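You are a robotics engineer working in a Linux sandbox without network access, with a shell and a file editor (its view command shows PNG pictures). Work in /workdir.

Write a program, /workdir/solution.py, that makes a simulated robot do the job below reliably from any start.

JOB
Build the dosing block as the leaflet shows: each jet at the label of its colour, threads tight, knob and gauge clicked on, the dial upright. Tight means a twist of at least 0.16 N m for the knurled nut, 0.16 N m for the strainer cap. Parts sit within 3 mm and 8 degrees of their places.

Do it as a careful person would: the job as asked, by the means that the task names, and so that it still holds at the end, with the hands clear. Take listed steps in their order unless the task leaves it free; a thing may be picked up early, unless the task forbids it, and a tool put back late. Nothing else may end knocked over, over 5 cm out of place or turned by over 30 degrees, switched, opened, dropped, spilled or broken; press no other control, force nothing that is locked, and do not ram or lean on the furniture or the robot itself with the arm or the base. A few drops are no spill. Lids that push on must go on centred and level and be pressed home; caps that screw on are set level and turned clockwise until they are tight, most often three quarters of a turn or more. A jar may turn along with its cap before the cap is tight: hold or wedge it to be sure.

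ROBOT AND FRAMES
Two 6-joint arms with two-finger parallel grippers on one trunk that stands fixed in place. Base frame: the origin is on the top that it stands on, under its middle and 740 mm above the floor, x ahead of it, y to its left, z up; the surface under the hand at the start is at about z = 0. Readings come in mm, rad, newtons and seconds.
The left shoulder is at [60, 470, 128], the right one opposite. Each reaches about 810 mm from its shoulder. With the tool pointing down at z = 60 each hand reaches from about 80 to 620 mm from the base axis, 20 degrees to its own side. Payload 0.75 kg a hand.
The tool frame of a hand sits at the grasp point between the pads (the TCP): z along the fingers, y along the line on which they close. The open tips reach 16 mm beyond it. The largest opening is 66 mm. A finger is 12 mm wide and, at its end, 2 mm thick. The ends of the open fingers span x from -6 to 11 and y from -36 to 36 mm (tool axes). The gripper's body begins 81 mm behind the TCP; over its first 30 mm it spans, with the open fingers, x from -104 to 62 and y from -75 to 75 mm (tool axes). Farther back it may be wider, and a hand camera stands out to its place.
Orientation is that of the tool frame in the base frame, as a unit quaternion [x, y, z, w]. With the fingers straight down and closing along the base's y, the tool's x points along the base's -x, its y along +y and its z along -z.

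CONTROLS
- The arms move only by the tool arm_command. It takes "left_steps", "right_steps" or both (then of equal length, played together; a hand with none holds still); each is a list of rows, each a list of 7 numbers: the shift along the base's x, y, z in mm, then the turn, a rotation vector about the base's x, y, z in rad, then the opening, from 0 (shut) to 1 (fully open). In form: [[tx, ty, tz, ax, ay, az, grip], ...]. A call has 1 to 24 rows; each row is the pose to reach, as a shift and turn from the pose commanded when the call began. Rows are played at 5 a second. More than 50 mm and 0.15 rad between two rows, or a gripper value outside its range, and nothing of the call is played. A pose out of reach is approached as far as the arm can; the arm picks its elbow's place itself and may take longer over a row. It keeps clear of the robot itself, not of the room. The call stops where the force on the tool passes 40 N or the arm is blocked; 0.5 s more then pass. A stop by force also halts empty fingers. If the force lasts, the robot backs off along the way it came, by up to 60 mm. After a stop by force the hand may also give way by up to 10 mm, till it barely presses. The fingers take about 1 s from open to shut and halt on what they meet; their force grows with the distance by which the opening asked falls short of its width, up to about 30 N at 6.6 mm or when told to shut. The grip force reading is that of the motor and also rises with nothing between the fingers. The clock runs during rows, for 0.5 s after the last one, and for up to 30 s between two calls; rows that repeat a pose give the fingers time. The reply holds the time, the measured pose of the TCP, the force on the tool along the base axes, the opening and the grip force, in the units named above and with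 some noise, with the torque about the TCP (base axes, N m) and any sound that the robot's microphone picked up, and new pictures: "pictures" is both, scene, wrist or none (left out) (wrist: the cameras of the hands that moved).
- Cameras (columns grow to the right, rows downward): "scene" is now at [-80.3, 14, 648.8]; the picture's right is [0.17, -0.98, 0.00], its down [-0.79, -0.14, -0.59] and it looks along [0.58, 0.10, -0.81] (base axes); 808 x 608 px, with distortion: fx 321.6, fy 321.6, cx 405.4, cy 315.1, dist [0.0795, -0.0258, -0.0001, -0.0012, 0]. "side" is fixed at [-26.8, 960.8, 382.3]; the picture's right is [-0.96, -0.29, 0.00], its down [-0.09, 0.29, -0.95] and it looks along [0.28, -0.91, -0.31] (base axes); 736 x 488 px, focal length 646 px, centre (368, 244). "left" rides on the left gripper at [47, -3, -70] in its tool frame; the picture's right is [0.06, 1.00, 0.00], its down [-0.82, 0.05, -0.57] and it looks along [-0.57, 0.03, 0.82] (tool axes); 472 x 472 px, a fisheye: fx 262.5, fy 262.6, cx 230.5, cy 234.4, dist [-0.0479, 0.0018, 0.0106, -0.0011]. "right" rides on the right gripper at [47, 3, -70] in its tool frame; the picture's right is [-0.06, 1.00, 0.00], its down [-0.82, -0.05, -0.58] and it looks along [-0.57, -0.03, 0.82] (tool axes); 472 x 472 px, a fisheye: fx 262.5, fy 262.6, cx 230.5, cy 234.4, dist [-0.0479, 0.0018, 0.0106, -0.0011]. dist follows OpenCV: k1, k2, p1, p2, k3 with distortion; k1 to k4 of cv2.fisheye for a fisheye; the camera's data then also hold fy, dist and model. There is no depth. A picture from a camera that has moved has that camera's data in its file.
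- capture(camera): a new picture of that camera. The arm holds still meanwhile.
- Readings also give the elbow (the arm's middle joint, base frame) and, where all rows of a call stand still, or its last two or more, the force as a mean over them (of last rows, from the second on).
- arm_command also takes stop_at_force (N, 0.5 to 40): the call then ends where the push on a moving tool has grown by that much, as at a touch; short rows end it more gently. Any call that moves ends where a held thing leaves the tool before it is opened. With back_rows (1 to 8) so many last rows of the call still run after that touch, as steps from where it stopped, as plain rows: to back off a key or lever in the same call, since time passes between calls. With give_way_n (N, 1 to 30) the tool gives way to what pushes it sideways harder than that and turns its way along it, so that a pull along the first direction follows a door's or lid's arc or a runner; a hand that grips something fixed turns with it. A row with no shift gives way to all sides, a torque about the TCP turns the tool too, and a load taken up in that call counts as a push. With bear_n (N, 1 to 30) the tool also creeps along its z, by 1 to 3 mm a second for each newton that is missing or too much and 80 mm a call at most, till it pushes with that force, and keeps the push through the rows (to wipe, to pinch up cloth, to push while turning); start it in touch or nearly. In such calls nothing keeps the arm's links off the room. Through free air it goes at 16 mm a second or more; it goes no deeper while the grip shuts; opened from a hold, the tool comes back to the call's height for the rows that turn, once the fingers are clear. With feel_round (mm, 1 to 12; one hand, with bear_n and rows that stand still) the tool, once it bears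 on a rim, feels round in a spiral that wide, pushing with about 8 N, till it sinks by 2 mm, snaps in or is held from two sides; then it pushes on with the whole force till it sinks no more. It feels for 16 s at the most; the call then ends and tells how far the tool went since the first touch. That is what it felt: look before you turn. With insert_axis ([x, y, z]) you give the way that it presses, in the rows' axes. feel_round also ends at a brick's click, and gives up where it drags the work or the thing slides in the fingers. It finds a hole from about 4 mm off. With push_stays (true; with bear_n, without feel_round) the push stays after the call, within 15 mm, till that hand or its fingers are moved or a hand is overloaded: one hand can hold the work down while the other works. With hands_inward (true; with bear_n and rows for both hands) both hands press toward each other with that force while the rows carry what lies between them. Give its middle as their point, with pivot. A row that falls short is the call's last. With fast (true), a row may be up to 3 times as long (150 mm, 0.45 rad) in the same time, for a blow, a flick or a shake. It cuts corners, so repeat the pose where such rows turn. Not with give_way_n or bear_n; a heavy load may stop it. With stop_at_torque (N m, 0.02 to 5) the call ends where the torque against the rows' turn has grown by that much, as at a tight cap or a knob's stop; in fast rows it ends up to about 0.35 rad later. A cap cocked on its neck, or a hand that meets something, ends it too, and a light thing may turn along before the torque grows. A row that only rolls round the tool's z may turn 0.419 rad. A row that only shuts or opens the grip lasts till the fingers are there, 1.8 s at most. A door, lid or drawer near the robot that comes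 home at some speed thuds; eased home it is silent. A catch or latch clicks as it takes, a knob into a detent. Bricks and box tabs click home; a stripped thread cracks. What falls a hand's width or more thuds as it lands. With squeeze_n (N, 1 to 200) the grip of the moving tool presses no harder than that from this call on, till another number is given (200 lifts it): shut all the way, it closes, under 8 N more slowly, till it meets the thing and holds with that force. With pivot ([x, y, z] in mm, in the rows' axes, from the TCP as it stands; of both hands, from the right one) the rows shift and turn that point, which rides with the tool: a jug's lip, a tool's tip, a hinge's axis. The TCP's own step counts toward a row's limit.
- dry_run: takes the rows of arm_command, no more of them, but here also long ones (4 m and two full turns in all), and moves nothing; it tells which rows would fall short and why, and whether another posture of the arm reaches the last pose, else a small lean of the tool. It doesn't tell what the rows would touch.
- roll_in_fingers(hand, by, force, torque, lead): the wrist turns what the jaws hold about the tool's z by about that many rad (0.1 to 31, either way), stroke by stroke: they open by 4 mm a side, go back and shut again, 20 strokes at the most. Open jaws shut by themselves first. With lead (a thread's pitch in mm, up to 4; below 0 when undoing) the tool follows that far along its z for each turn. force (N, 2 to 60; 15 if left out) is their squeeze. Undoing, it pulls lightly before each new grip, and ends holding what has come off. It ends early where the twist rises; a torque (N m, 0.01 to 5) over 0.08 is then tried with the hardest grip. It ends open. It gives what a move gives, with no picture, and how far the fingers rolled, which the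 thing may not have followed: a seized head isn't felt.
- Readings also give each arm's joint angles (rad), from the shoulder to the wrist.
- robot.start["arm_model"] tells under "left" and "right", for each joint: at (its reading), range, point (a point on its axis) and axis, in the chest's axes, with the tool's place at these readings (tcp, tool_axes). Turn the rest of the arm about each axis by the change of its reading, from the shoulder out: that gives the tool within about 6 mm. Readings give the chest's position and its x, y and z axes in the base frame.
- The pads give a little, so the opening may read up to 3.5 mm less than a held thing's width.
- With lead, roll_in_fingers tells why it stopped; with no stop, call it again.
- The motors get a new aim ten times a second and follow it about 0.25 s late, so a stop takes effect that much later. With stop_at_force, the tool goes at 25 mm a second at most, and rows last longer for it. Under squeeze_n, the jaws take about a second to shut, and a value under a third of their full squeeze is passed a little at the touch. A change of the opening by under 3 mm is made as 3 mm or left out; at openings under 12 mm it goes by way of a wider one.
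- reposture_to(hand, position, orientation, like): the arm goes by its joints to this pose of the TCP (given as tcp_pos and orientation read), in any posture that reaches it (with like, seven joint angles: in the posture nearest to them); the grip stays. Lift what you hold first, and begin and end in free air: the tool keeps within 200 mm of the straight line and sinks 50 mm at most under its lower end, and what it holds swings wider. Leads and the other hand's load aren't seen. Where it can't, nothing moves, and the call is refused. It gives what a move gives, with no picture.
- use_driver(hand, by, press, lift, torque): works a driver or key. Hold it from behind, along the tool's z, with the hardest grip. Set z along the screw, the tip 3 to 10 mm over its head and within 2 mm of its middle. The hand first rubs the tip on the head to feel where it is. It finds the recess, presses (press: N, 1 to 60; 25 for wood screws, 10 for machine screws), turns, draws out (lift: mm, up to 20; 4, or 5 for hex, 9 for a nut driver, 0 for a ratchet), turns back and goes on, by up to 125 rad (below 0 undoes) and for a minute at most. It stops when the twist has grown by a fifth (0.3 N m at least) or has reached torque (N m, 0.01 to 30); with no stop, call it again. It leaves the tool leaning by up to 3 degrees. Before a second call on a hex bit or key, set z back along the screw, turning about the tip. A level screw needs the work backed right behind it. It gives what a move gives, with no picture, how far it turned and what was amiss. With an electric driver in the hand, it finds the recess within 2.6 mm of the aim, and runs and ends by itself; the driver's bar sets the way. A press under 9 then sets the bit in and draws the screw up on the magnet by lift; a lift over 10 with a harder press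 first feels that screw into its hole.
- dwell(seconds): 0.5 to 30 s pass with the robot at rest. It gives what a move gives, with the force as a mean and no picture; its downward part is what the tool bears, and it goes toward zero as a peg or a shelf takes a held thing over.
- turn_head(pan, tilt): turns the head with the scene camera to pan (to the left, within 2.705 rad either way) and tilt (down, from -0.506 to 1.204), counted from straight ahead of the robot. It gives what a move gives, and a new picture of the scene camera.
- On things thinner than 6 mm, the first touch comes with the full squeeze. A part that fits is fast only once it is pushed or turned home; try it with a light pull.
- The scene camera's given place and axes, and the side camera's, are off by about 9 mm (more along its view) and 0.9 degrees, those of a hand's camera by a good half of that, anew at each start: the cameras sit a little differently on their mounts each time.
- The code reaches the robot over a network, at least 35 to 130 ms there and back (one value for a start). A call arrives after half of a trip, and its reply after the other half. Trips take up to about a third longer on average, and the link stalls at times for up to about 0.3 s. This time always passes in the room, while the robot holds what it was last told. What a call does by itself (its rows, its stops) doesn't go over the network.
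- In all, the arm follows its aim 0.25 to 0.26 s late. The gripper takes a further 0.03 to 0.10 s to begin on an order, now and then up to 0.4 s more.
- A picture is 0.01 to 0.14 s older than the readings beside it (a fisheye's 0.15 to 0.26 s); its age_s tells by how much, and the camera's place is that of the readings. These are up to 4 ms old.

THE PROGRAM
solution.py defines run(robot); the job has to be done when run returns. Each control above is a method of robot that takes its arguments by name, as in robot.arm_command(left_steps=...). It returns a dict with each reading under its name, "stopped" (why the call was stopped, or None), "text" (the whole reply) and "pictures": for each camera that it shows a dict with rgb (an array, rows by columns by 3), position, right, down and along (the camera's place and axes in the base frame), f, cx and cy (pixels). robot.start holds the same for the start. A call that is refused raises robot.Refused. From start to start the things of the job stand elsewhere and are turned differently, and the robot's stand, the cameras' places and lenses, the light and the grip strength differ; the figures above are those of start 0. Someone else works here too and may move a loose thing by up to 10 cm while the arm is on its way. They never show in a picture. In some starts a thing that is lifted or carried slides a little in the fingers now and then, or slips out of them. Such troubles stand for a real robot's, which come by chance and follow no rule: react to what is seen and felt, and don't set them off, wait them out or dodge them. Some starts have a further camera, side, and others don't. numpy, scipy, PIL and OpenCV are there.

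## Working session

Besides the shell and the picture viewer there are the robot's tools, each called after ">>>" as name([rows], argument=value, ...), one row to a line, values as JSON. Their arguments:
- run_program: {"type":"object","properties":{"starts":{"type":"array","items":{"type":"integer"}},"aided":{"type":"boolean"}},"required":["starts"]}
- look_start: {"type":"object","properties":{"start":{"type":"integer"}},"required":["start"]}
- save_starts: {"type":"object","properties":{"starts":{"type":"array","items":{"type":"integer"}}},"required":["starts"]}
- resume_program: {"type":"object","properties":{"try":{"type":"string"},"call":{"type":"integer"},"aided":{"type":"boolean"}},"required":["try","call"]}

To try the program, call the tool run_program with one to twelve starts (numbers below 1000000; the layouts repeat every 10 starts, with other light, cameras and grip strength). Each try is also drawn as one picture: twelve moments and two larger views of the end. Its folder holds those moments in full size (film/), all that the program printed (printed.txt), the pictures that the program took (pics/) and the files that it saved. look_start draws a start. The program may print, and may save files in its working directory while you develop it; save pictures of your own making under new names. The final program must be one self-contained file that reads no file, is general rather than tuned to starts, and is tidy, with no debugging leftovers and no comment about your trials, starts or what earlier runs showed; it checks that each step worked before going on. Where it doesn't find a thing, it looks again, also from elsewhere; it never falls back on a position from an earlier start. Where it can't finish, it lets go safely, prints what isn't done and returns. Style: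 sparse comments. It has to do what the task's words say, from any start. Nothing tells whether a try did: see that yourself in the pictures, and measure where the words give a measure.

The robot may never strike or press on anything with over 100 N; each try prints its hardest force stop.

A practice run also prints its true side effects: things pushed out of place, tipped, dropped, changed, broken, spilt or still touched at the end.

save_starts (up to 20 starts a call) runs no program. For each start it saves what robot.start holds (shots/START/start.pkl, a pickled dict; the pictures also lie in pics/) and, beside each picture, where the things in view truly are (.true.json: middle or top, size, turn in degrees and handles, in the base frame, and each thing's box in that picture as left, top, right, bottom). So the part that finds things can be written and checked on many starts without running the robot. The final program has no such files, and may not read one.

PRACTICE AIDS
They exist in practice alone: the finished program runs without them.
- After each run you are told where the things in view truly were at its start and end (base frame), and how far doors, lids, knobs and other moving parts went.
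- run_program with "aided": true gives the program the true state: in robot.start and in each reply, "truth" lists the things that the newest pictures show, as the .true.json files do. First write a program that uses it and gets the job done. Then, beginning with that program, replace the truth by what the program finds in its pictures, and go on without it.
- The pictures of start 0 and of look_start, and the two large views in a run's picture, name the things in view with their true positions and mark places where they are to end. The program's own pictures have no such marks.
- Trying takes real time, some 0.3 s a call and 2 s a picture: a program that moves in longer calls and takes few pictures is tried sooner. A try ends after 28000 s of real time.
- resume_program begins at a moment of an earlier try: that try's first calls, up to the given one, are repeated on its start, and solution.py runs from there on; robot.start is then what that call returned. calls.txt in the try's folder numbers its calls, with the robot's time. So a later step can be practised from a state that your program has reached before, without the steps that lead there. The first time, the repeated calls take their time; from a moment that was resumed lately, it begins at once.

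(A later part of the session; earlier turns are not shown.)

```bash
cd /workdir/dev; sed -n 520,1000p final_56.py
```

```text
    def shift(self, step, stride=30.0, **options):
        count = int(max(1, np.ceil(norm(step[:3]) / stride), np.ceil(norm(step[3:]) / 0.12)))
        for rows in np.array_split(np.arange(count), -(-count // 20)):
            reply = self.play([step * (i + 1) / count for i in range(len(rows))], **options)
            if reply["stopped"]:
                break
        return reply

    def error(self, target):
        """The shift and turn that the readings have to make for the tool to be at the target."""
        return (self.read * self.pose.inv() * target).minus(self.read)

    def move(self, target, stride=30.0, elbow=BENT):
        """Goes straight to the target, and leans the tool as far as the elbow needs it."""
        unhindered(self.shift(self.error(self.leaned(target, elbow=elbow) or target), stride))

    def rise(self, height):
        for _ in range(3):
            if self.pose.p[2] < height - 12:
                self.move(self.pose.up(height - self.pose.p[2]))

    def path(self, target, count):
        """The poses on the way there by the joints, which keeps them within their ranges."""
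        end = self.solve(target, TAUT)
        if end is None:
            raise Trouble(f"the {self.side} arm cannot reach there")
        return [self.chain.forward(joints)[0] for joints in np.linspace(self.joints, end, count + 1)]

    def sweep(self, target):
        path, last = self.path(target, 8), self.read
        steps = np.array([a.minus(b) for a, b in zip(path, path[1:])])
        path = self.path(target, int(8 * np.linalg.norm(steps.reshape(8, 2, 3) / [[36], [0.125]], axis=2).max()) + 1)
        for first in range(1, len(path), 20):
            rows = path[first:first + 20]
            unhindered(self.play([pose.minus(last) for pose in rows]))
            last = rows[-1]

    def reaches(self, target, gap):
        """Whether the tool can come down to the target without meeting the robot itself."""
        above = self.leaned(target.up(max(40, self.pose.p[2] - target.p[2]))) or target
        steps = [pose.minus(self.read) for pose in self.path(above, 4)[1:]] + [self.error(target.up(-2))]
        rows = [[*map(float, step), min(1.0, gap / FULL_GAP)] for step in steps]
        return "fall short" not in self.robot.dry_run(**{self.side + "_steps": rows})["text"]

    def travel(self, target, height=CRUISE):
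        self.rise(height)
        self.sweep(self.leaned(target.up(max(0, height - target.p[2]))) or target)
        if target.p[2] < height:
            self.move(target)

    def park(self):
        """Goes to rest. A straight elbow goes by the joints alone, or it might bend the wrong way."""
        rest = Pose(self.chain.shoulder * [1, 1, 0] + [260, 0, 230], DOWN)
        if self.joints[2] < STRAIGHT and self.pose.p[2] > CRUISE:
            self.sweep(rest)
        elif norm(rest.p - self.pose.p) > 60:
            self.travel(rest, 220)

    def lower(self, target, point, push=6.0, stride=14.0):
        """Lowers the tool in shortening steps and steers the given point of it by the readings.
        Tells whether it touched something before it got there."""
        for count in range(60):
            level = self.leaned(target.up(self.pose.p[2] - target.p[2]), 0.2, TAUT) or target
            error = np.r_[target(point) - self.pose(point), level.minus(self.pose)[3:]]
            if error[2] > -0.7 or "out of reach" in self.reply["text"] and count > 8:
                break
            step = error * [0.7, 0.7, 0, 0.4, 0.4, 0.4]
            step[:3] -= np.cross(step[3:], self.pose.R @ point)
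            step[2] = -np.clip(-0.55 * error[2], 1.2 if norm(error[:2]) < 0.8 else 0.6, stride)
            if self.play([step])["stopped"] or self.force[2] > self.drag + push:
                return True
        return False

    def approach(self, target, point):
        """Comes down through free air, and notes the drag of the joints on the way."""
        forces = []
        while self.pose.p[2] > target.p[2] + 5 and len(forces) < 12:
            error = target.minus(self.pose)
            self.move(self.pose.plus(error * [0.9, 0.9, 0.65, 0.7, 0.7, 0.7]), 14, TAUT)
            forces.append(self.force[2])
            if self.force[2] > 17:
                return True
        self.drag = float(np.clip(max(forces[-2:], default=self.drag), 1, 5))
        return self.lower(target, point)

    def relax(self):
        """Takes the push off what the tool bears on."""
        for _ in range(20):
            if self.force[2] < self.drag + 2:
                break
            self.play([[0, 0, np.clip((self.force[2] - self.drag) / 5, 0.8, 3), 0, 0, 0]])

    def bear(self, push):
        """Sets the tool to push down with about this force."""
        for _ in range(5):
            if self.force[2] > push - 1.5:
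                break
            self.play([[0, 0, -np.clip((push - self.force[2]) / 3, 0.8, 2.5), 0, 0, 0]])

    def roll(self, angle, step=np.zeros(6), rate=0.14, **options):
        """Turns the tool clockwise about its commanded axis, which slants from the read one."""
        axis = unit(self.read.axis + self.slant)
        shares = np.linspace(0, 1, int(abs(angle) / rate) + 2)[1:]
        return self.play([np.r_[step[:3] * t, rotvec(rot(step[3:] * t) @ rot(axis * angle * t))] for t in shares], **options)

    def unwind(self, joint, place):
        """Rolls the free tool till its last joint reads so, keeps it in that place, and learns the slant."""
        for _ in range(8):
            angle = float(np.clip(self.joints[5] - joint, -1.4, 1.4))
            step = np.r_[0.7 * (place.p - self.pose.p), 0.6 * rotvec(swing(self.pose.axis, place.axis))]
            if abs(angle) < 0.2 and norm(step[:3] * [1, 1, 0.5]) < 0.8 and norm(step[3:]) < 0.008:
                break
            before = self.read.axis
            unhindered(self.roll(angle * (abs(angle) > 0.2), step))
            if abs(angle) > 0.8:
                drift = self.read.axis - rot(step[3:]) @ before
                self.slant = self.slant + 0.5 * np.linalg.lstsq(rot(before * angle) - np.eye(3), drift, rcond=1e-3)[0]

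    def set_gap(self, gap):
        self.play(np.zeros((3, 6)), gap)

    def open(self):
        if self.grip < FULL_GAP:
            self.set_gap(FULL_GAP)

    def look(self):
        picture = self.play(np.zeros((2, 6)), pictures="wrist")["pictures"][self.side]
        view = View(picture, self.gain)
        if self.nominal is None:
            self.mount = self.nominal = self.read.inv() * view.pose
        self.read.R = view.pose.R @ self.nominal.R.T
        in_hand = view.at(self.mount)
        view.free[int(view.middle[1] + 0.45 * view.focal[1]):] = 0
        for side in (1, -1):
            corners = in_hand.project(finger_hull(self.gap - 1.5, side, np.arange(-1, 70, 5)))
            cv2.fillConvexPoly(view.free, cv2.convexHull(corners.round().astype(np.int32)), 0)
        return view.at(self.pose * self.mount)


# ---------------------------------------------------------------- calibration

ARM_SPREAD = [0.02, 0.02, 0.03, 0.03, 0.05, 0.05, 0.006, 0.006, 1, 1, 1]
MOUNT_SPREAD = [5, 5, 5, 0.012, 0.012, 0.012]


def weights(info, floor):
    return np.linalg.cholesky(np.linalg.inv(np.linalg.pinv(info) + np.diag(floor) ** 2)).T


class Calibration:
    """Fits an arm's errors and its camera's mount to pictures of the block and of the fingers."""

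    def __init__(self, arm, block, known):
        self.arm, self.block, self.home = arm, block, block.pose
        block_spread = [0.5, 0.5, 0.2, 1e-3, 1e-3, 2e-3] if known else [50, 50, 0.2, 1e-3, 1e-3, 0.2]
        self.spread = np.r_[ARM_SPREAD, MOUNT_SPREAD, block_spread]
        self.shots, self.views, self.fingers = [], [], None

    def add(self, view):
        arm = self.arm
        score, seen = find_block(view, self.block.pose.p, 60, colours=self.block.colours)
        if score > 0.5:
            match = align(view, seen.outline(view), seen.pose.p, (5, 5, 5, 0.05, 0.05, 0.05), (2, 1.5, 1.5))
            self.shots.append((arm.joints, arm.read, view.pose.inv() * match.motion * seen.pose,
                               weights(match.info, [0.3] * 3 + [0.002] * 3)))
            self.views.append(view)
            self.fit()

    def add_fingers(self):
        view = self.views[0].at(self.arm.mount)
        view.rgb = np.max([v.rgb for v in self.views], 0)
        view.free = np.ones_like(view.free)
        match = align(view, finger_edges(self.arm.gap), np.zeros(3), (4, 4, 4, 0.01, 0.01, 0.01), (14, 10, 7, 4, 3, 2, 2))
        if match.score > 0.7:
            self.fingers = match.motion.inv() * self.arm.mount, weights(match.info, [0.5] * 3 + [0.004] * 3)
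            self.fit()

    def unpack(self, x):
        x = x * self.spread
        return x[:11], self.arm.nominal.plus(x[11:17]), self.home.plus(x[17:])

    def misfit(self, x):
        errors, mount, block = self.unpack(x)
        rows = [weight @ (self.arm.correction(joints, errors) * read * mount * seen).minus(block)
                for joints, read, seen, weight in self.shots]
        if self.fingers:
            seen, weight = self.fingers
            rows.append(weight @ (mount * seen.inv()).minus(Pose()))
        return np.concatenate([x, *rows])

    def fit(self):
        result = least_squares(self.misfit, np.zeros(len(self.spread)), loss="soft_l1", f_scale=3)
        self.arm.errors, self.arm.mount, self.block.pose = self.unpack(result.x)
        self.error = float(np.sqrt(np.mean(result.fun[len(self.spread):] ** 2)))


def calibrate(arm, block, known):
    """Looks at the block from several sides. Unless it is known, the block's pose is fitted too."""
    if not known:
        block.pose = Pose(block.pose.p * [1, 1, 0], rot(bearing(block.pose.R[:, 0]) * EZ))
    calibration = Calibration(arm, block, known)
    arm.open()
    arm.errors = np.zeros(11)
    for roll, out, aside, distance in ((0, 0, 0, 170), (1.2, 0.3, 0, 150), (2.4, 0, 0.25, 130), (0.6, 0.1, -0.3, 110),
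                                       (-0.6, 0.35, 0.2, 110), (-2.4, 0.15, 0, 130), (-1.3, 0, -0.2, 150), (0, 0, 0, 100)):
        middle = block.pose(DECK * EZ)
        azimuth = bearing(middle - arm.chain.shoulder)
        for lean in np.arange(out, 1.0, 0.08):
            R = rot(azimuth * EZ) @ rot([aside, -lean, 0]) @ rot(roll * EZ) @ DOWN
            pose = Pose(middle - R[:, 2] * distance / R[2, 2] ** 2, R)
            if arm.solve(pose) is not None:
                arm.travel(pose, 140 if calibration.shots else CRUISE)
                calibration.add(arm.look())
                break
        if len(calibration.shots) == 1:
            arm.gain = arm.gain * block.white_balance(calibration.views[0].at(arm.pose * arm.mount))
    if len(calibration.shots) < 5:
        raise Trouble(f"the {arm.side} hand's camera does not find the block")
    calibration.add_fingers()
    if calibration.error > 1.6:
        raise Trouble(f"the {arm.side} hand's pictures of the block do not agree")


# ---------------------------------------------------------------- parts

@dataclass(frozen=True)
class Kind:
    """A round part, from its foot up."""
    name: str
    layers: tuple      # radius, bottom, top
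    rings: tuple       # further visible circles: radius, height
    hue: tuple         # ranges for the colour of its upper face
    saturation: tuple
    value: tuple       # relative to the surroundings
    face: int          # the layer that has this face
    held: int          # the layer that is gripped
    tips: float        # height of the fingertips when gripping
    bore: float = 0.0  # radius of the opening in its foot
    leans: tuple = (1.57,)  # tilts at which it can lie
    side: object = None     # the piece whose colour tells it when it has fallen
    bevel: float = None     # height of an edge that hardly shows
    give: float = 1.1       # by how much the opening reads less than its width

    @property
    def height(self):
        return max([top for _, _, top in self.layers] + [z for _, z in self.rings])

    @property
    def radius(self):
        return max(radius for radius, _, _ in self.layers)

    @property
    def width(self):
        return 2 * self.layers[self.held][0]

    @property
    def slack(self):
        """A tilt from which it safely rocks back onto its foot."""
        return 0.4 * np.arctan(2 * self.layers[0][0] / self.height)

    def likeness(self, rgb, level):
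        hsv = cv2.cvtColor(rgb.clip(0, 235).reshape(-1, 1, 3), cv2.COLOR_RGB2HSV).reshape(rgb.shape)
        hue, saturation, value = (hsv[..., 0] + 60) % 360 - 60, hsv[..., 1], rgb.max(-1)
        margins = [np.minimum(x - low, high - x) / soft for x, (low, high), soft in
                   ((hue, self.hue, 5), (saturation, self.saturation, 0.08), (value / level, self.value, 0.12))]
        return np.clip(np.min(margins, 0) + 0.5, 0, 1)


ANY, VIVID, PALE, BRIGHT = (-99, 999), (0.3, 9), (-9, 0.2), (1.0, 99)
BRASS = (30, 52)
VALVE = Kind("check valve", ((9.5, 0, 13.7), (12.45, 13.7, 26)), ((6.35, 26),), ANY, PALE, BRIGHT, 1, 1, 16.5,
             leans=(1.4, 1.57))
JETS = {colour: Kind(colour + " jet", ((5.5, 0, 6.5), (8.75, 6.5, 17)), ((1.0, 17),), hue, VIVID, ANY, 1, 1, 9.0)
        for colour, hue in (("red", (-30, 12)), ("green", (95, 160)), ("blue", (188, 245)))}
TAIL = Kind("hose tail", ((12.75, 0, 13), (5.25, 13, 43)), ((3.45, 43),), BRASS, (0.4, 9), ANY, 0, 1, 17.0,
            bore=9.2, leans=(1.57, 1.86), give=0.0)
NUT = Kind("knurled nut", ((19.3, 0, 38),), ((6.9, 38),), ANY, (-9, 0.45), (-9, 1.0), 0, 0, 14.0, bore=15.5)
STRAINER = Kind("mesh strainer", ((9.85, 0, 40),), ((9.85, 8.5), (9.85, 36.4)), ANY, PALE, BRIGHT, 0, 0, 22.0,
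                side=Kind("band", ((9.85, 0, 8.5),), (), ANY, PALE, (0.85, 99), 0, 0, 0.0))
CAP = Kind("strainer cap", ((18.9, 0, 40.8),), ((16.0, 44),), (160, 195), VIVID, ANY, 0, 0, 17.0, bore=15.6)
KNOB = Kind("flow knob", ((16.9, 0, 18.6),), ((15.1, 21),), (44, 68), (0.4, 9), ANY, 0, 0, 7.0, bore=4.3)
GAUGE = Kind("gauge", ((4.45, 0, 11.2), (8.95, 11.2, 17), (21.95, 18.8, 37.2)), ((20.9, 17), (20.05, 38), (1.3, 38)),
             ANY, PALE, BRIGHT, 2, 2, 21.0, leans=(1.57, 0.8), bevel=18.8, give=-0.7,
             side=Kind("stem", ((6.0, 0, 17),), (), BRASS, (0.4, 9), ANY, 0, 0, 0.0))
PROPPED = (0.5, 1.1, 2.05, 2.65)  # further tilts, of a thing that leans on something
KINDS = [VALVE, *JETS.values(), TAIL, NUT, STRAINER, CAP, KNOB, GAUGE]


class Thing:
    def __init__(self, kind, pose, score=0.0):
        self.kind, self.pose, self.score = kind, pose, score

    @property
    def middle(self):
        return self.pose(self.kind.height / 2 * EZ)

    @property
    def lowest(self):
        rise = self.pose.axis[2]
        return self.pose.p[2] + min(z * rise - radius * np.sqrt(max(0, 1 - rise ** 2))
                                    for radius, *ends in self.kind.layers for z in ends)

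    @property
    def merit(self):
        return self.score - 0.06 * (self.pose.tilt > 0.2) - 0.05 * (self.pose.tilt > 2.9)

    def shows_dial(self, view):
        return self.kind is GAUGE and unit(view.pose.p - self.middle) @ self.pose.axis > 0.4

    def outline(self, view, others=()):
        eye, parts = self.pose.inv()(view.pose.p), []
        for radius, bottom, top in self.kind.layers:
            parts += [circle(z * EZ, radius, count=int(12 + 1.6 * radius)) for z in (bottom, top) if z != self.kind.bevel]
            for side in (1, -1) if norm(eye[:2]) > radius else ():
                out = heading(bearing(eye) + side * np.arccos(radius / norm(eye[:2])))
                parts.append(line(radius * out + bottom * EZ, radius * out + top * EZ, out, int(1 + (top - bottom) / 2.5)))
        parts += [circle(z * EZ, radius, count=int(8 + radius)) for radius, z in self.kind.rings]
        if self.kind.bore:
            parts.append(circle(np.zeros(3), self.kind.bore, LIGHTER, int(8 + 2 * self.kind.bore)))
        edges = Edges.join(parts).moved(self.pose)
        covered = hidden(edges.points, view.pose.p, self.pose, self.kind.layers, -0.25)
        if eye[2] < self.kind.height:
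            covered |= self.pose.inv()(edges.points)[:, 2] > max(self.kind.height, self.kind.layers[-1][2] + 0.2) - 0.1
        for other in others:
            if other is not self:
                covered |= hidden(edges.points, view.pose.p, other.pose, other.kind.layers, 0.5)
        edges = edges.only(~covered)
        cells = np.round(view.project(edges.points) / (1.5 * view.scale(self.middle))) @ [1, 1j]
        return edges.only(np.unique(cells, return_index=True)[1])

    def fit(self, view, spread, reaches, others=(), enough=0.45):
        """Moves the thing to where the picture shows it. The reaches are in mm."""
        if self.shows_dial(view):
            self.pose, self.score = match_dial(view, self.pose, spread, round(2 * reaches[0]))
            return
        sharp = view.scale(self.middle)
        match = align(view, self.outline(view, others), self.middle, spread, [max(1.5, mm * sharp) for mm in reaches])
        score = match.score * min(1, match.seen / enough)
        self.pose, self.score = match.motion * self.pose, score ** 0.7 if self.kind is GAUGE else score

    def snap(self, view, reach):
        """Shifts the thing level to where its outline matches best."""
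        points, along = self.outline(view).data[:, :2].transpose(1, 0, 2)
        uv = view.project(points)
        phase = -np.exp(2j * np.angle((view.project(points + 0.1 * along) - uv) @ [1, 1j]))
        shifts = grid(np.zeros(3), reach, 1.25).reshape(-1, 3)
        moved = uv + (view.project(self.middle + shifts) - view.project(self.middle))[:, None]
        scores = sample(view.slopes, moved).reshape(len(shifts), -1) @ np.c_[phase.real, phase.imag].ravel() / len(uv)
        self.pose, self.score = Pose(self.pose.p + shifts[scores.argmax()], self.pose.R), scores.max()

    def turn_over(self):
        self.pose = self.pose * Pose(self.kind.height * EZ, DOWN)

    def band_at_foot(self, view):
        """For a strainer: 1 if its wide band shows at its foot, -1 if at its head, 0 if the picture cannot tell."""
        eye = self.pose.inv()(view.pose.p) - self.kind.height / 2 * EZ
        if view.scale(self.middle) * norm(unit(eye)[:2]) < 0.6:
            return 0
        side = self.kind.radius * np.array([heading(bearing(eye) + turn) for turn in np.linspace(-0.6, 0.6, 9)])
        foot, low, high, head = (view.colours(self.pose(side + z * EZ)).min(1).mean() for z in (6, 12, 28, 33.5))
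        return int(0.8 * foot * high > low * head) - int(0.8 * low * head > foot * high)

    def right_way_round(self, view):
        """Whether the end that faces the camera is dark where it is open, and only there.
        A strainer tells by its bands. From above its ends look alike, so a standing one counts as upright."""
        kind, eye = self.kind, self.pose.inv()(view.pose.p)
        end = (eye[2] > 0) * kind.height * EZ

        def light(radius):
            return np.median(view.colours(self.pose(circle(end, radius).points)).sum(1))

        if kind is STRAINER:
            return self.pose.tilt < 0.2 or self.pose.tilt < 2.9 and self.band_at_foot(view) > 0
        if kind in (VALVE, *JETS.values()) and abs(unit(eye)[2]) > 0.6 and view.scale(self.middle) > 1.4:
            darkest = view.colours(self.pose(grid(end, 1.5, 0.5))).sum(-1).min()
            return (darkest < 0.88 * light(kind.rings[0][0] + 2.3)) == (eye[2] > 0)
        if kind not in (NUT, CAP, KNOB) or -0.3 * norm(eye) < eye[2] < kind.height + 0.3 * norm(eye):
            return True
        dark = 0.7 * light((kind.bore + kind.radius) / 2)
        if eye[2] < 0:
            return light(0.7 * kind.bore) < dark
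        return light(0.7 * kind.bore) > dark and (kind is not NUT or light(3) < dark)

    def refine(self, view, others):
        if self.pose.tilt < 0.2:
            self.fit(view, (2, 2, 3, 0.03, 0.03, 1e-4), (1.5, 1, 0.7), others)
        else:
            self.fit(view, (2, 2, 2, 0.05, 0.05, 0.05), (1.5, 1, 0.7), others)
            ray = self.middle - view.pose.p
            self.pose = Pose(self.pose.p + ray * max(0, -self.lowest) / ray[2], self.pose.R)

    def colour_share(self, view):
        """How much of its upper face, or of its side if it lies, has its kind's colour."""
        face_up = self.pose.tilt < 0.2 or self.shows_dial(view)
        kind = self.kind if face_up else self.kind.side or self.kind
        radius, bottom, top = kind.layers[kind.face]
        if face_up or abs(self.pose.axis[2]) > 0.9 and kind is self.kind:
            points = self.pose(circle((top if self.pose.axis[2] > 0 else bottom) * EZ, 0.78 * radius).points)
        else:
            toward = unit(view.pose.p - self.middle + 100 * EZ)
            toward = unit(toward - self.pose.axis * (toward @ self.pose.axis))
            points = np.array([self.pose(z * EZ) + radius * rot(self.pose.axis * turn) @ toward
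                               for z in np.linspace(bottom + 1.5, top - 1.5, 6) for turn in (-0.5, 0, 0.5)])
        rgb = view.colours(points[view.sees(points)]) if view.sees(points).sum() > 8 else np.zeros((1, 3), np.float32)
        glare = 0.4 * (kind.hue is BRASS) * (rgb[:, :2].min(1) > view.level)
        return float(np.maximum(kind.likeness(rgb, view.level), glare).mean())


def patches(view, kind, points):
    """How much a round or distinct patch of the kind's colour and size shows at each point of a grid."""
    step, radius = norm(points[0, 1] - points[0, 0]), kind.layers[kind.face][0]
    seen, rgb = view.sees(points).astype(np.float32), view.colours(points)
    offsets = grid(np.zeros(3), step * np.ceil((radius + 7) / step), step) @ [1, 1j, 0]

    def mean(values, inner, outer, weight=1.0):
        ring = ((abs(offsets) >= inner) & (abs(offsets) <= outer)).astype(np.float32)
        return cv2.filter2D(values * seen, -1, ring * weight) / np.maximum(cv2.filter2D(seen, -1, ring), 0.7 * ring.sum())

    like = kind.likeness(rgb, view.level)
    slope, phase = edge_directions(rgb, 0.003), np.exp(2j * np.angle(offsets))
    roundness = sum(mean(part(slope), radius - 1.2, radius + 1.2, part(phase)) for part in (np.real, np.imag))
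    return mean(like, 0.5 * radius, radius) * (roundness + 0.5) - 0.5 * mean(like, radius + 1.5, radius + 7)


def tilted(tilts):
    return [rot(heading(spin) * tilt) for spin in SPINS for tilt in tilts]


def settle(view, trials):
    """The likeliest of these roughly placed things, fitted to the picture."""
    for thing in trials:
        thing.snap(view, 1.25 * round(4 + 0.4 * thing.kind.radius))
    trials = sorted(trials, key=lambda trial: -trial.score)[:8]
    for thing in trials:
        level = abs(thing.pose.axis[2]) > 0.99
        thing.fit(view, (2, 2, 2, 1e-4, 1e-4, 1e-4) if level else (2, 2, 2, 0.05, 0.05, 0.15), (3, 2))
        if thing.score > 0.2:
            thing.fit(view, (2, 2, 4, 0.03, 0.03, 1e-4) if level else (2, 2, 3, 0.08, 0.08, 0.1), (2, 1.5, 1, 0.7),
                      enough=0.6 if thing.pose.tilt < 0.2 else 0.85)
    return trials


def detect(view, kind, centre, half, floor, allowed, fallen=False):
    """The things of this kind that the picture shows round the centre, where it is allowed."""
    def places(piece, height):
        points = grid(np.r_[centre[:2], floor + height], half + 2 * kind.radius, 1.5)
        merit = patches(view, piece, points)
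        peaks = (merit == cv2.dilate(merit, np.ones((11, 11)))) & (merit > 0.2)
        ranked = points[peaks][np.argsort(-merit[peaks])]
        return [(piece, p) for p in ranked if apart(p, centre) < half and allowed(p)][:6 + 3 * fallen]

    def guess(piece, place, R):
        thing, ray = Thing(kind, Pose(R=R)), place - view.pose.p
        patch = thing.pose(np.mean(piece.layers[piece.face][1:]) * EZ)
        thing.pose.p = place + (patch[2] - thing.lowest + floor - place[2]) * ray / ray[2] - patch
        return thing

    def likely(candidates, turns, least):
        return [thing for piece, place in candidates for thing in settle(view, [guess(piece, place, R) for R in turns])
                if thing.score > least and -7 - 0.015 * view.pose.p[2] * fallen < thing.lowest - floor < 12
                and thing.colour_share(view) > 0.42 and thing.right_way_round(view)]

    least = 0.5 if kind.saturation is VIVID else 0.58
    candidates = places(kind, kind.layers[kind.face][2])
    found = likely(candidates, [np.eye(3)], least)
    if fallen and not any(thing.score > 0.75 and thing.pose.tilt < 0.12 for thing in found):
        if kind.side:
            candidates = [*filter(None, itertools.chain(*itertools.zip_longest(candidates, places(kind.side, kind.radius))))]
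        candidates = [(piece, place) for piece, place in candidates if apart(place, view.pose.p) < 0.9 * view.pose.p[2]]
        meshed = kind is STRAINER and view.pose.p[2] < 200  # from close by, the mesh's lines spoil the outline
        found += likely(candidates, [DOWN], least + 0.05)
        found += likely(candidates, tilted(kind.leans), least + (-0.08 if meshed else 0.05))
        found = found or likely(candidates[:4], tilted(PROPPED), least + 0.12)
    return found


def standard(values):
    return unit(values - values.mean())


DIAL = np.linalg.norm(grid(np.zeros(3), 20, 0.5), axis=-1) < 19
```

```bash
cd /workdir/dev; sed -n 1000,1460p final_56.py
```

```text
DIAL = np.linalg.norm(grid(np.zeros(3), 20, 0.5), axis=-1) < 19


@functools.cache
def dial_print(blur, degrees):
    """The ink on the gauge's dial, at two pixels to a millimetre."""
    def at(radius, mark):
        return np.round(200 + 10 * radius * heading(np.radians(222 - 22 * mark))[:2] * [1, -1]).astype(int)

    ink = np.zeros((401, 401), np.uint8)
    for mark in range(13):
        cv2.line(ink, at(16.1, mark), at(18.5, mark), 255, 6)
    for text, middle in [(str(bar), at(11.6, 2 * bar)) for bar in range(7)] + [("bar", np.array([200, 306]))]:
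        size = np.array(cv2.getTextSize(text, cv2.FONT_HERSHEY_SIMPLEX, 2, 1)[0])
        cv2.putText(ink, text, middle - size * [1, -1] // 2, cv2.FONT_HERSHEY_SIMPLEX, 2, 255, 8)
    cv2.line(ink, at(0, 0), at(14, 0), 255, 10)
    cv2.circle(ink, at(0, 0), 16, 255, -1)
    ink = cv2.warpAffine(ink, cv2.getRotationMatrix2D((200, 200), degrees, 1), ink.shape)
    ink = np.sqrt(cv2.GaussianBlur(ink.astype(np.float32), (0, 0), 10 * blur)[::-5, ::5] + 20)
    ink[DIAL], ink[~DIAL] = standard(ink[DIAL]), 0
    return ink


def match_dial(view, pose, spread, reach):
    """The gauge's pose by the print on its dial, with y toward the dial's top, and how well that matches."""
    top = GAUGE.height * EZ
    blur = round(float(np.hypot(0.45, 1.1 / view.scale(pose(top)))) * 4) / 4

    def marks(pose, half=20):
        light = np.log(view.colours(pose(grid(top, half, 0.5)))[..., 1] + 20)
        dark = cv2.morphologyEx(light, cv2.MORPH_BLACKHAT, cv2.getStructuringElement(cv2.MORPH_ELLIPSE, (11, 11)))
        return np.sqrt(cv2.GaussianBlur(dark, (0, 0), 0.7) + 0.02)

    patch, options = marks(pose, 20 + reach), []
    for degrees in range(0, 360, 6):
        _, score, _, corner = cv2.minMaxLoc(cv2.matchTemplate(patch, dial_print(blur, degrees), cv2.TM_CCORR))
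        options.append((-score, Pose([*(np.array(corner) / 2 - reach), 0], rot(np.radians(degrees) * EZ))))
    start, scale = pose * cheapest(options)[1], np.r_[spread[:5], 0.1]

    def moved(x):
        return about(start(top), np.r_[(x * scale)[:5], 0]) * start * Pose(R=rot(x[5] * scale[5] * EZ))

    def misfit(x):
        return standard(marks(moved(x))[DIAL]) - dial_print(blur, 0)[DIAL]

    x, steps = np.zeros(6), np.diag(np.minimum([0.15, 0.15, 0.5, 0.02, 0.02, 0.01] / scale, 1))
    if norm(misfit(x)) > 1.1:
        return pose, 0.0
    for _ in range(6):
        slope = np.array([(misfit(x + step) - misfit(x - step)) / (2 * step.sum()) for step in steps]).T
        x = np.linalg.solve(slope.T @ slope + 0.002 * np.eye(6), slope.T @ (slope @ x - misfit(x)))
    return moved(x), 1 - norm(misfit(x)) ** 2 / 2


# ---------------------------------------------------------------- the bench

TABLE = 2.0


def hand_points(gap):
    """Points on the outside of the fingers and of the hand's body, in the tool's frame."""
    fingers = [finger_hull(gap, side, np.arange(0, 61, 6)) for side in (1, -1)]
    boxes = (((40, 62), (-18, 18), -72), ((-104, -40), (-25, 25), -85), ((-40, 40), (-75, 75), -81))
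    faces = [[[x, y, z] for x in np.linspace(*xs, 5) for y in np.linspace(*ys, 7)] for xs, ys, z in boxes]
    return np.concatenate(fingers), np.concatenate(faces)


def distance_to(points, pose, layers):
    local = pose.inv()(points)
    across = np.linalg.norm(local[..., :2], axis=-1)
    return np.min([np.hypot((across - radius).clip(0), np.maximum(bottom - local[..., 2], local[..., 2] - top).clip(0))
                   for radius, bottom, top in layers], 0)


def count_near(points, thing):
    return sum(apart(point, thing.middle) < 14 for point in points)


def clutter(view, points):
    """How sharply the picture's colour changes at these points: a tray's rim or an unknown thing."""
    around = points[..., None, :] + 1.2 * np.array([EX, -EX, EY, -EY])
    colours = view.colours(around)
    change = abs(colours[..., ::2, :] - colours[..., 1::2, :]).sum((-1, -2)) / (colours.sum(-1).mean(-1) + 60)
    return change * view.sees(around).all(-1)


class Bench:
    """What is where."""

    def __init__(self, block, arms):
        self.block = block
        bases = [(Pose(arm.chain.shoulder * [1, 1, 0]), [(108, 0, 100)]) for arm in arms]
        self.robot_parts = [*bases, (Pose(), [(60, 0, 700)])]
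        self.loose, self.done, self.views = [], [], []
        self.misses = []  # where the fingers failed to grip
        self.hints = []   # kinds, and where one of them was lost
        self.scarce = []  # kinds, once for each search that found none

    @property
    def fitted(self):
        return [Thing(step.kind, self.block.pose * pose) for step, pose in self.done]

    def beyond_block(self, point):
        return float(np.max(abs(self.block.pose.inv()(point)[:2]) - [125, 78]))

    def forget(self, thing):
        self.loose = [other for other in self.loose if other is not thing]

    def least_score(self, kind):
        """How clearly a thing has to show on the block, whose labels, ports and socket look like some kinds."""
        return (0.8 if kind in (NUT, GAUGE, *JETS.values()) else 0.68) - 0.08 * self.scarce.count(kind)

    def observe(self, view, centre, half, sought=None):
        """Notes the loose things that the picture shows. The sought kind may lie anyhow, also on the block."""
        def on_table(point):
            return (point[0] > 0 and abs(point[1]) < 620 and self.beyond_block(point) > 0
                    and apart(point, view.pose.p) < 1.5 * view.pose.p[2]
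                    and all(distance_to(point, *part) > 0 for part in self.robot_parts))

        def on_block(point):
            return self.beyond_block(point) <= -10 and all(apart(point, thing.middle) > 20 for thing in self.fitted)

        found = [thing for kind in KINDS for thing in detect(view, kind, centre, half, TABLE, on_table, kind is sought)]
        if sought:
            found += [thing for thing in detect(view, sought, centre, half, self.block.pose(DECK * EZ)[2], on_block, True)
                      if thing.score > self.least_score(sought)]
        fresh = []
        for thing in sorted(found, key=lambda thing: -thing.merit):
            def distinct(other):
                return apart(other.middle, thing.middle) > 0.8 * (other.kind.radius + thing.kind.radius)

            if all(map(distinct, fresh)) and count_near(self.misses, thing) < 3:
                fresh.append(thing)
                self.loose = [*filter(distinct, self.loose), thing]
        return fresh

    def match_block(self, view, held=()):
        """The block's pose as the picture shows it, or None if it is not about where it was."""
        sharp, close, options = view.scale(self.block.pose(DECK * EZ)), (3, 3, 3, 0.01, 0.01, 0.02), []
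        for wide in ([], [((10, 10, 1, 0.003, 0.003, 0.08), (14, 12, 9, 7, 5))]):
            block = copy.copy(self.block)
            for spread, reaches in [*wide, (close, (4, 3, 2, 1.5)), (close, (2, 1.5, 1.5))]:
                match = align(view, block.outline(view, [*self.fitted, *held]), view.pose.p * [1, 1, 0] + DECK * EZ,
                              spread, [max(1.5, mm * sharp) for mm in reaches])
                block.pose = match.motion * block.pose
            if match.score > 0.62:
                options.append((-match.score, block.pose))
            if match.score > 0.78:
                break
        return cheapest(options)[1]

    def see_block(self, view, held=()):
        """Refines the block's pose. Tells whether the picture shows it there."""
        pose = self.match_block(view, held)
        self.block.pose = pose or self.block.pose
        return pose is not None

    def clearance(self, tool, gap, but=None):
        """The least distance between the hand and anything known."""
        fingers, body = map(tool, hand_points(gap))
        points = np.r_[fingers, body]
        solids = [(thing.pose, thing.kind.layers) for thing in self.loose + self.fitted
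                  if thing is not but and norm(thing.pose.p - tool.p) < 220]
        solids += [(self.block.pose * pose, layers) for pose, layers in BOSSES] + self.robot_parts
        block = np.linalg.norm((abs(self.block.pose.inv()(points)) - [113, 67, DECK]).clip(0), axis=1)
        return min(body[:, 2].min() - 8, block.min(), *(distance_to(points, *solid).min() for solid in solids))

    def in_the_way(self, thing, tool):
        """Another loose thing on which the fingers would land, or None."""
        fingers = tool(hand_points(span(thing.kind, tool.inv() * thing.pose) + 14)[0])
        return next((other for other in self.loose
                     if other is not thing and distance_to(fingers, other.pose, other.kind.layers).min() < 1), None)

    def clear_above(self, tool, gap):
        while self.clearance(tool, gap) < 10 and tool.p[2] < CRUISE:
            tool = tool.up(8)
        return tool

    def free_spots(self, near):
        """Bare, flat places on the table, the best first."""
        points = grid(np.array([250.0, near[1], 1]), 220, 2.5)
        disc = cv2.getStructuringElement(cv2.MORPH_ELLIPSE, (29, 29))
        rough = np.min([cv2.dilate(cv2.blur(np.where(view.sees(points), clutter(view, points), 1), (2, 2)), disc)
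                        for view in self.views], 0)
        options = []
        for point, roughness in zip(points[::5, ::5].reshape(-1, 3), rough[::5, ::5].ravel()):
            room = min(self.beyond_block(point) + 15, norm(point) - 75, 470 - point[0],
                       *(apart(thing.middle, point) - thing.kind.radius for thing in self.loose),
                       *(apart(miss, point) + 15 for miss in self.misses))
            if room > 45 and roughness < 0.3:
                options.append((20 * max(roughness, 0.05) + apart(point, near) / 400 - min(room, 75) / 30, point))
        spots = []
        for cost, point in sorted(options, key=lambda option: option[0]):
            if all(apart(point, spot) > 30 for _, spot in spots):
                spots.append((cost, point))
        return spots


# ---------------------------------------------------------------- picking up and putting down

# How a part may have moved in the fingers: aside, down, and by a tilt.
SLIDES = ((0, 0, 0), (0, 6, 0), (0, 12, 0), (3.5, 0, 0), (-3.5, 0, 0),
          *((0, 0, sign * tilt) for tilt in (0.17, 0.38, *np.arange(0.6, 2.2, 0.15)) for sign in (1, -1)))


def askew(pose):
    """The tool's lean, or the angle between a held part's axis and the fingers."""
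    return np.pi - pose.tilt


def endways(held):
    return abs(held.axis[1]) > 0.7


def span(kind, held):
    """The width between the fingers of a part that is held in this pose."""
    return kind.height if endways(held) else kind.width


def grasps(thing, awkward):
    """Tool poses in which the fingers close on the thing's held layer, or on its ends."""
    kind, tilt = thing.kind, thing.pose.tilt
    if tilt < 0.2:
        for yaw, lean in itertools.product(SPINS, (0, 0.17, -0.17, 0.35, -0.35) if awkward else (0,)):
            R = rot(yaw * EZ) @ rot(lean * EY) @ DOWN
            tips = kind.tips + (kind.height - 8 - kind.tips) * abs(lean) / 0.45
            yield Pose(thing.pose(tips * EZ) - R @ [0 if kind in (NUT, CAP) else PAD, 0, TIP], R)
        return
    _, bottom, top = kind.layers[kind.held]
    middle = thing.pose((bottom + top) / 2 * EZ)
    for yaw in SPINS[::2] if tilt > 2.9 else bearing(thing.pose.axis) + np.array([0, np.pi]):
        for lean in (0, 0.35, -0.35, 0.55, -0.55, 0.68, -0.68, 0.8, -0.8, 0.9, -0.9):
            R = rot(yaw * EZ) @ rot(lean * EY) @ DOWN
            room = middle[2] - thing.lowest - 2 - (TIP_FRONT - PAD) * abs(np.sin(lean))
            yield Pose(middle - R @ [PAD, 0, TIP - min(8, room / np.cos(lean))], R)
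    if abs(tilt - np.pi / 2) < 0.25 and kind in (VALVE, STRAINER, *JETS.values()):
        for turn, aside in itertools.product((np.pi / 2, -np.pi / 2), (0, 2, -2)):
            R = rot((bearing(thing.pose.axis) + turn) * EZ) @ DOWN
            yield Pose(thing.middle - R @ [PAD + aside, 0, TIP - kind.radius / 2], R)


class Hand(Arm):
    """An arm that finds, grips and stands things on the bench."""

    bench = load = None
    liking = 0.0  # the angle of the last joint at which it prefers to look and grip

    def survey(self, turn, reach, sought=None):
        turn *= -np.sign(self.chain.shoulder[1])
        self.look_down(self.chain.shoulder + reach * heading(turn), turn + self.liking, sought)

    def look_down(self, point, yaw, sought=None):
        pose = self.leaned(Pose([point[0], point[1], 190], rot(yaw * EZ) @ DOWN))
        if pose is not None:
            self.open()
            self.travel(pose)
            view = self.look()
            self.bench.views = [*self.bench.views[-11:], view]
            self.bench.observe(view, view.pose.p * [1, 1, 0], 250, sought)

    def hover(self, thing, R):
        pose = Pose([*thing.middle[:2], max(76, thing.middle[2] + thing.kind.height / 2 + 48)], R)
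        return self.leaned(self.bench.clear_above(pose, FULL_GAP))

    def rate(self, thing, tool, view):
        """The cost of a grasp."""
        kind, held, joints = thing.kind, tool.inv() * thing.pose, self.solve(tool)
        if joints is None:
            return np.inf
        slant, width = askew(held), span(kind, held)
        room = self.bench.clearance(tool, width + 14, thing)
        cost = 0.1 * abs(joints[5] - self.liking) + 0.05 * abs(joints[5] - self.joints[5])
        cost += 0.4 * max(0, 9 - room) + 5 * (room < 2)
        if thing.pose.tilt < 0.2:
            cost += 4 * askew(tool)
        elif slant < 0.82 + kind.slack:
            cost += askew(tool) ** 2 + max(0, slant - kind.slack) ** 2
        else:
            cost += askew(tool) ** 2 + (slant - np.pi / 2) ** 2 + 5 + endways(held)
        if 1.2 < thing.pose.tilt < 2.0 and not endways(held):
            shut = tool(hand_points(width + 2)[0])
            cost += 8 * (distance_to(shut, thing.pose, kind.layers).min() == 0)
            cost += 9 * askew(tool) * bool(count_near(self.bench.misses, thing))
        if view is not None:
            low = tool(np.concatenate([hand_points(width + extra)[0] for extra in (2, 5, 8, 11, 14)]))
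            low = low[low[:, 2] < 17] * [1, 1, 0] + 9 * EZ
            low = low[view.sees(low) & ~hidden(low, view.pose.p, thing.pose, kind.layers, 2)] if len(low) else low
            if len(low):  # fingers on ground of two colours would pinch a tray's rim too
                cost += 3 * np.mean(clutter(view, low)) + 15 * norm(unit(view.colours(low)).std(0))
        return cost

    def grasp_for(self, thing, view=None, extra=lambda held: 0):
        """The cost and the tool's pose of the best grasp. With a view, it is also tried in a dry run."""
        if self.hover(thing, rot(bearing(thing.middle - self.chain.shoulder) * EZ) @ DOWN) is None:
            return np.inf, None
        options = []
        for awkward in (False, True):
            rated = [(self.rate(thing, tool, view), tool) for tool in grasps(thing, awkward)]
            options = sorted(((cost + extra(tool.inv() * thing.pose), tool) for cost, tool in rated if cost < np.inf),
                             key=lambda option: option[0])
            if not awkward and thing.pose.tilt < 0.2 and cheapest(rated)[0] > 2:
                continue
            for cost, tool in options[:40 if awkward else 4]:
                if view is None or self.reaches(tool, thing.kind.width + 14):
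                    return cost, tool
        return np.inf, None

    def effort(self, thing, relayed=False):
        """The cost of picking the thing up, which is higher if it then has to be put down again."""
        cost, tool = self.grasp_for(thing)
        return cost + 6 * (relayed or not tool or askew(tool) > 0.1 or thing.pose.tilt > 0.2)

    def recognise(self, thing, view):
        """The thing as a close picture shows it, or another of its kind, or None."""
        self.bench.forget(thing)
        seen = min((other for other in self.bench.observe(view, thing.middle, 120, thing.kind) if other.kind is thing.kind),
                   key=lambda other: apart(other.middle, thing.middle), default=None)
        if seen and (seen.pose.tilt < 0.2 or apart(seen.middle, thing.middle) > 14):
            if seen.kind is STRAINER and thing.pose.tilt - seen.pose.tilt > 2.7:
                seen.turn_over()
            return seen
        same, = settle(view, [Thing(thing.kind, thing.pose)])
        least = seen.score - 0.08 * (seen.pose.axis @ same.pose.axis < -0.8) if seen else 0.52
        if same.score > least and same.colour_share(view) > 0.25 and same.right_way_round(view):
            self.bench.forget(seen)
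            self.bench.loose.append(same)
            return same
        return seen

    def inspect(self, thing, extra=lambda held: 0):
        """Looks at a loose thing from close above. Returns it as seen and its grasp, or None."""
        tool = self.grasp_for(thing)[1]
        for attempt in range(4):
            hover = tool and self.hover(thing, swing(tool.axis, -EZ) @ tool.R)
            if hover is None:
                break
            if attempt and apart(thing.middle, self.pose.p) < 14 and (attempt > 2 or abs(tool.minus(self.pose)[5]) < 0.6):
                return thing, tool
            self.open()
            self.travel(hover, hover.p[2] if apart(hover.p, self.pose.p) < 15 else CRUISE)
            view = self.look()
            thing = self.recognise(thing, view)
            if thing is None:
                break
            thing.refine(view, self.bench.loose)
            tool = self.grasp_for(thing, view, extra)[1]
        return None

    def pick(self, thing, tool):
        """Grips and lifts the thing."""
        kind, width = thing.kind, span(thing.kind, tool.inv() * thing.pose)
        self.set_gap(width + (8 if count_near(self.bench.misses, thing) % 2 else 14))
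        if askew(tool) > 0.2:
            self.travel(tool.up(kind.radius + 20), tool.p[2] + 80)
            before = thing.middle
            thing.fit(self.look(), (2, 2, 1, 0.02, 0.02, 0.05), (3, 2, 1.5, 1))
            tool = Pose(tool.p + (thing.middle - before) * (thing.score > 0.5), tool.R)
        self.approach(tool, np.array([PAD, 0, TIP]))
        self.relax()
        self.bench.forget(thing)
        held = self.pose.inv() * thing.pose
        short = self.pose.p[2] - tool.p[2]
        if short < 5:
            self.set_gap(0)
        if short >= 5 or not -3.5 < self.gap + kind.give - width < 1.2:
            self.bench.misses.append(thing.middle)
            self.bench.hints.append((kind, thing.middle))
            self.bench.loose.append(thing)
            raise Trouble(f"the fingers did not close cleanly on the {kind.name}")
        self.load = Thing(kind, Pose(R=swing(held.axis, unit(held.axis * ([0, 1, 0] if endways(held) else [1, 0, 1]))) @ held.R))
        self.load.pose.p = held.p * [1, 0, 1] - self.load.middle * [0, 1, 0]
        self.move(self.pose.up(45), 12)

    @property
    def carried(self):
        return Thing(self.load.kind, self.pose * self.load.pose, 1.0)

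    @property
    def width(self):
        return span(self.load.kind, self.load.pose)

    def holds(self):
        return self.load is not None and self.gap > self.width - 5

    def see_load(self):
        """Refines the held thing's pose in the hand. Returns the picture."""
        view = self.look()
        if not self.holds():
            raise Trouble(f"the {self.load.kind.name} slipped out of the fingers")
        kind, before, in_hand = self.load.kind, self.load.pose, view.at(self.mount)
        radius, bottom, top = kind.layers[kind.held]
        around = in_hand.project(before(np.concatenate([circle(z * EZ, radius + 7).points for z in (bottom - 8, top)])))
        in_hand.free = cv2.fillConvexPoly(view.free.copy(), cv2.convexHull(around.round().astype(np.int32)), 1)
        trials, expected = [], None
        unsure = kind is STRAINER and any(lost is kind for lost, _ in self.bench.hints)
        for over, (aside, drop, tilt) in itertools.product(range(1 + unsure), SLIDES):
            trial = Thing(kind, about(np.array([PAD, 0, TIP - 5]), np.array([aside, 0, drop, 0, tilt, 0])) * before)
            if over:
                trial.turn_over()
            play = 0.04 if tilt else 0.03 * (kind.height / 40) ** 2
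            trial.fit(in_hand, (2, 0.7, 3, 0.01, play, 1e-4), (3, 2.5, 2, 1.5))
            trial.fit(in_hand, (1, 0.5, 1.5, 0.005, play / 2, 1e-4), (1, 0.7, 0.5))
            shown = in_hand.sees(trial.outline(in_hand).points).sum()
            expected = expected or max(shown, 1)
            doubt = 0.06 * (bool(trials) + bool(tilt)) + 0.12 * (abs(tilt) > 0.5)
            doubt += unsure and trial.band_at_foot(in_hand) < over
            trials.append((doubt - trial.score * min(1, shown / expected), trial))
        self.load = cheapest(trials)[1]
        return view

    def release(self):
        """Lets go as widely as there is room, and rises straight."""
        self.relax()
        place, thing = self.pose, self.carried
        self.set_gap(self.width + max((13, 19, 25), key=lambda extra: min(
            extra / 2, self.bench.clearance(place, self.width + extra) + 1)))
        self.load = None
        for height, elbow in ((8, TAUT), (22, TAUT), (50, BENT)):
            self.move(place.up(height), 12, elbow)
        return thing

    def can_stand(self):
        return askew(self.load.pose) < 0.9 + self.load.kind.slack

    def resting_poses(self, spot):
        """Poses for the held thing on that spot: standing if the hand can do that, else lying or on its head."""
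        kind, held = self.load.kind, self.load.pose
        if self.can_stand():
            R = rot(unit(np.cross(EZ, held.R[2])) * np.clip(askew(held) - 0.55, 0, kind.slack))
        elif askew(held) > 2.8:
            R = DOWN
        else:
            axis, lean = DOWN @ held.axis, max(kind.leans)
            R = swing(axis, np.sin(lean) * heading(bearing(axis)) + np.cos(lean) * EZ) @ DOWN @ held.R
        things = [Thing(kind, Pose(R=rot(spin * EZ) @ R)) for spin in SPINS]
        return [Pose(spot - thing.middle * [1, 1, 0] - thing.lowest * EZ, thing.pose.R) for thing in things]

    def resting_place(self, taker):
        """Where to put the held thing so that the taker can grip it well."""
        kind, options = self.load.kind, []
        spots = self.bench.free_spots(np.array([200.0, 0, 0]) if taker is not self else (self.pose.p + [200, 0, 0]) / 2)
        for rank, spot in spots:
            here = []
            for goal in self.resting_poses(spot):
                tool = goal * self.load.pose.inv()
                joints = self.solve(tool)
                if joints is not None and self.solve(tool.up(40), TAUT) is not None:
                    room = self.bench.clearance(tool, self.width + 14)
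                    here.append((rank + 0.1 * abs(joints[5]) + 0.4 * max(0, 12 - room) + 9 * (room < 2), goal))
            if not self.can_stand():
                options += [(cost + taker.grasp_for(Thing(kind, goal))[0], goal) for cost, goal in here[::2]]
            elif here:
                cost, goal = cheapest(here)
                options.append((cost + taker.effort(Thing(kind, Pose(spot))), goal))
            options.sort(key=lambda option: option[0])
            while options and (options[0][0] < rank + 1 or len(options) > 80 or spot is spots[-1][1]):
                cost, goal = options.pop(0)
                if cost < np.inf and self.reaches(goal * self.load.pose.inv(), self.width + 14):
                    return goal
        raise Trouble("there is no free place on the table")
```

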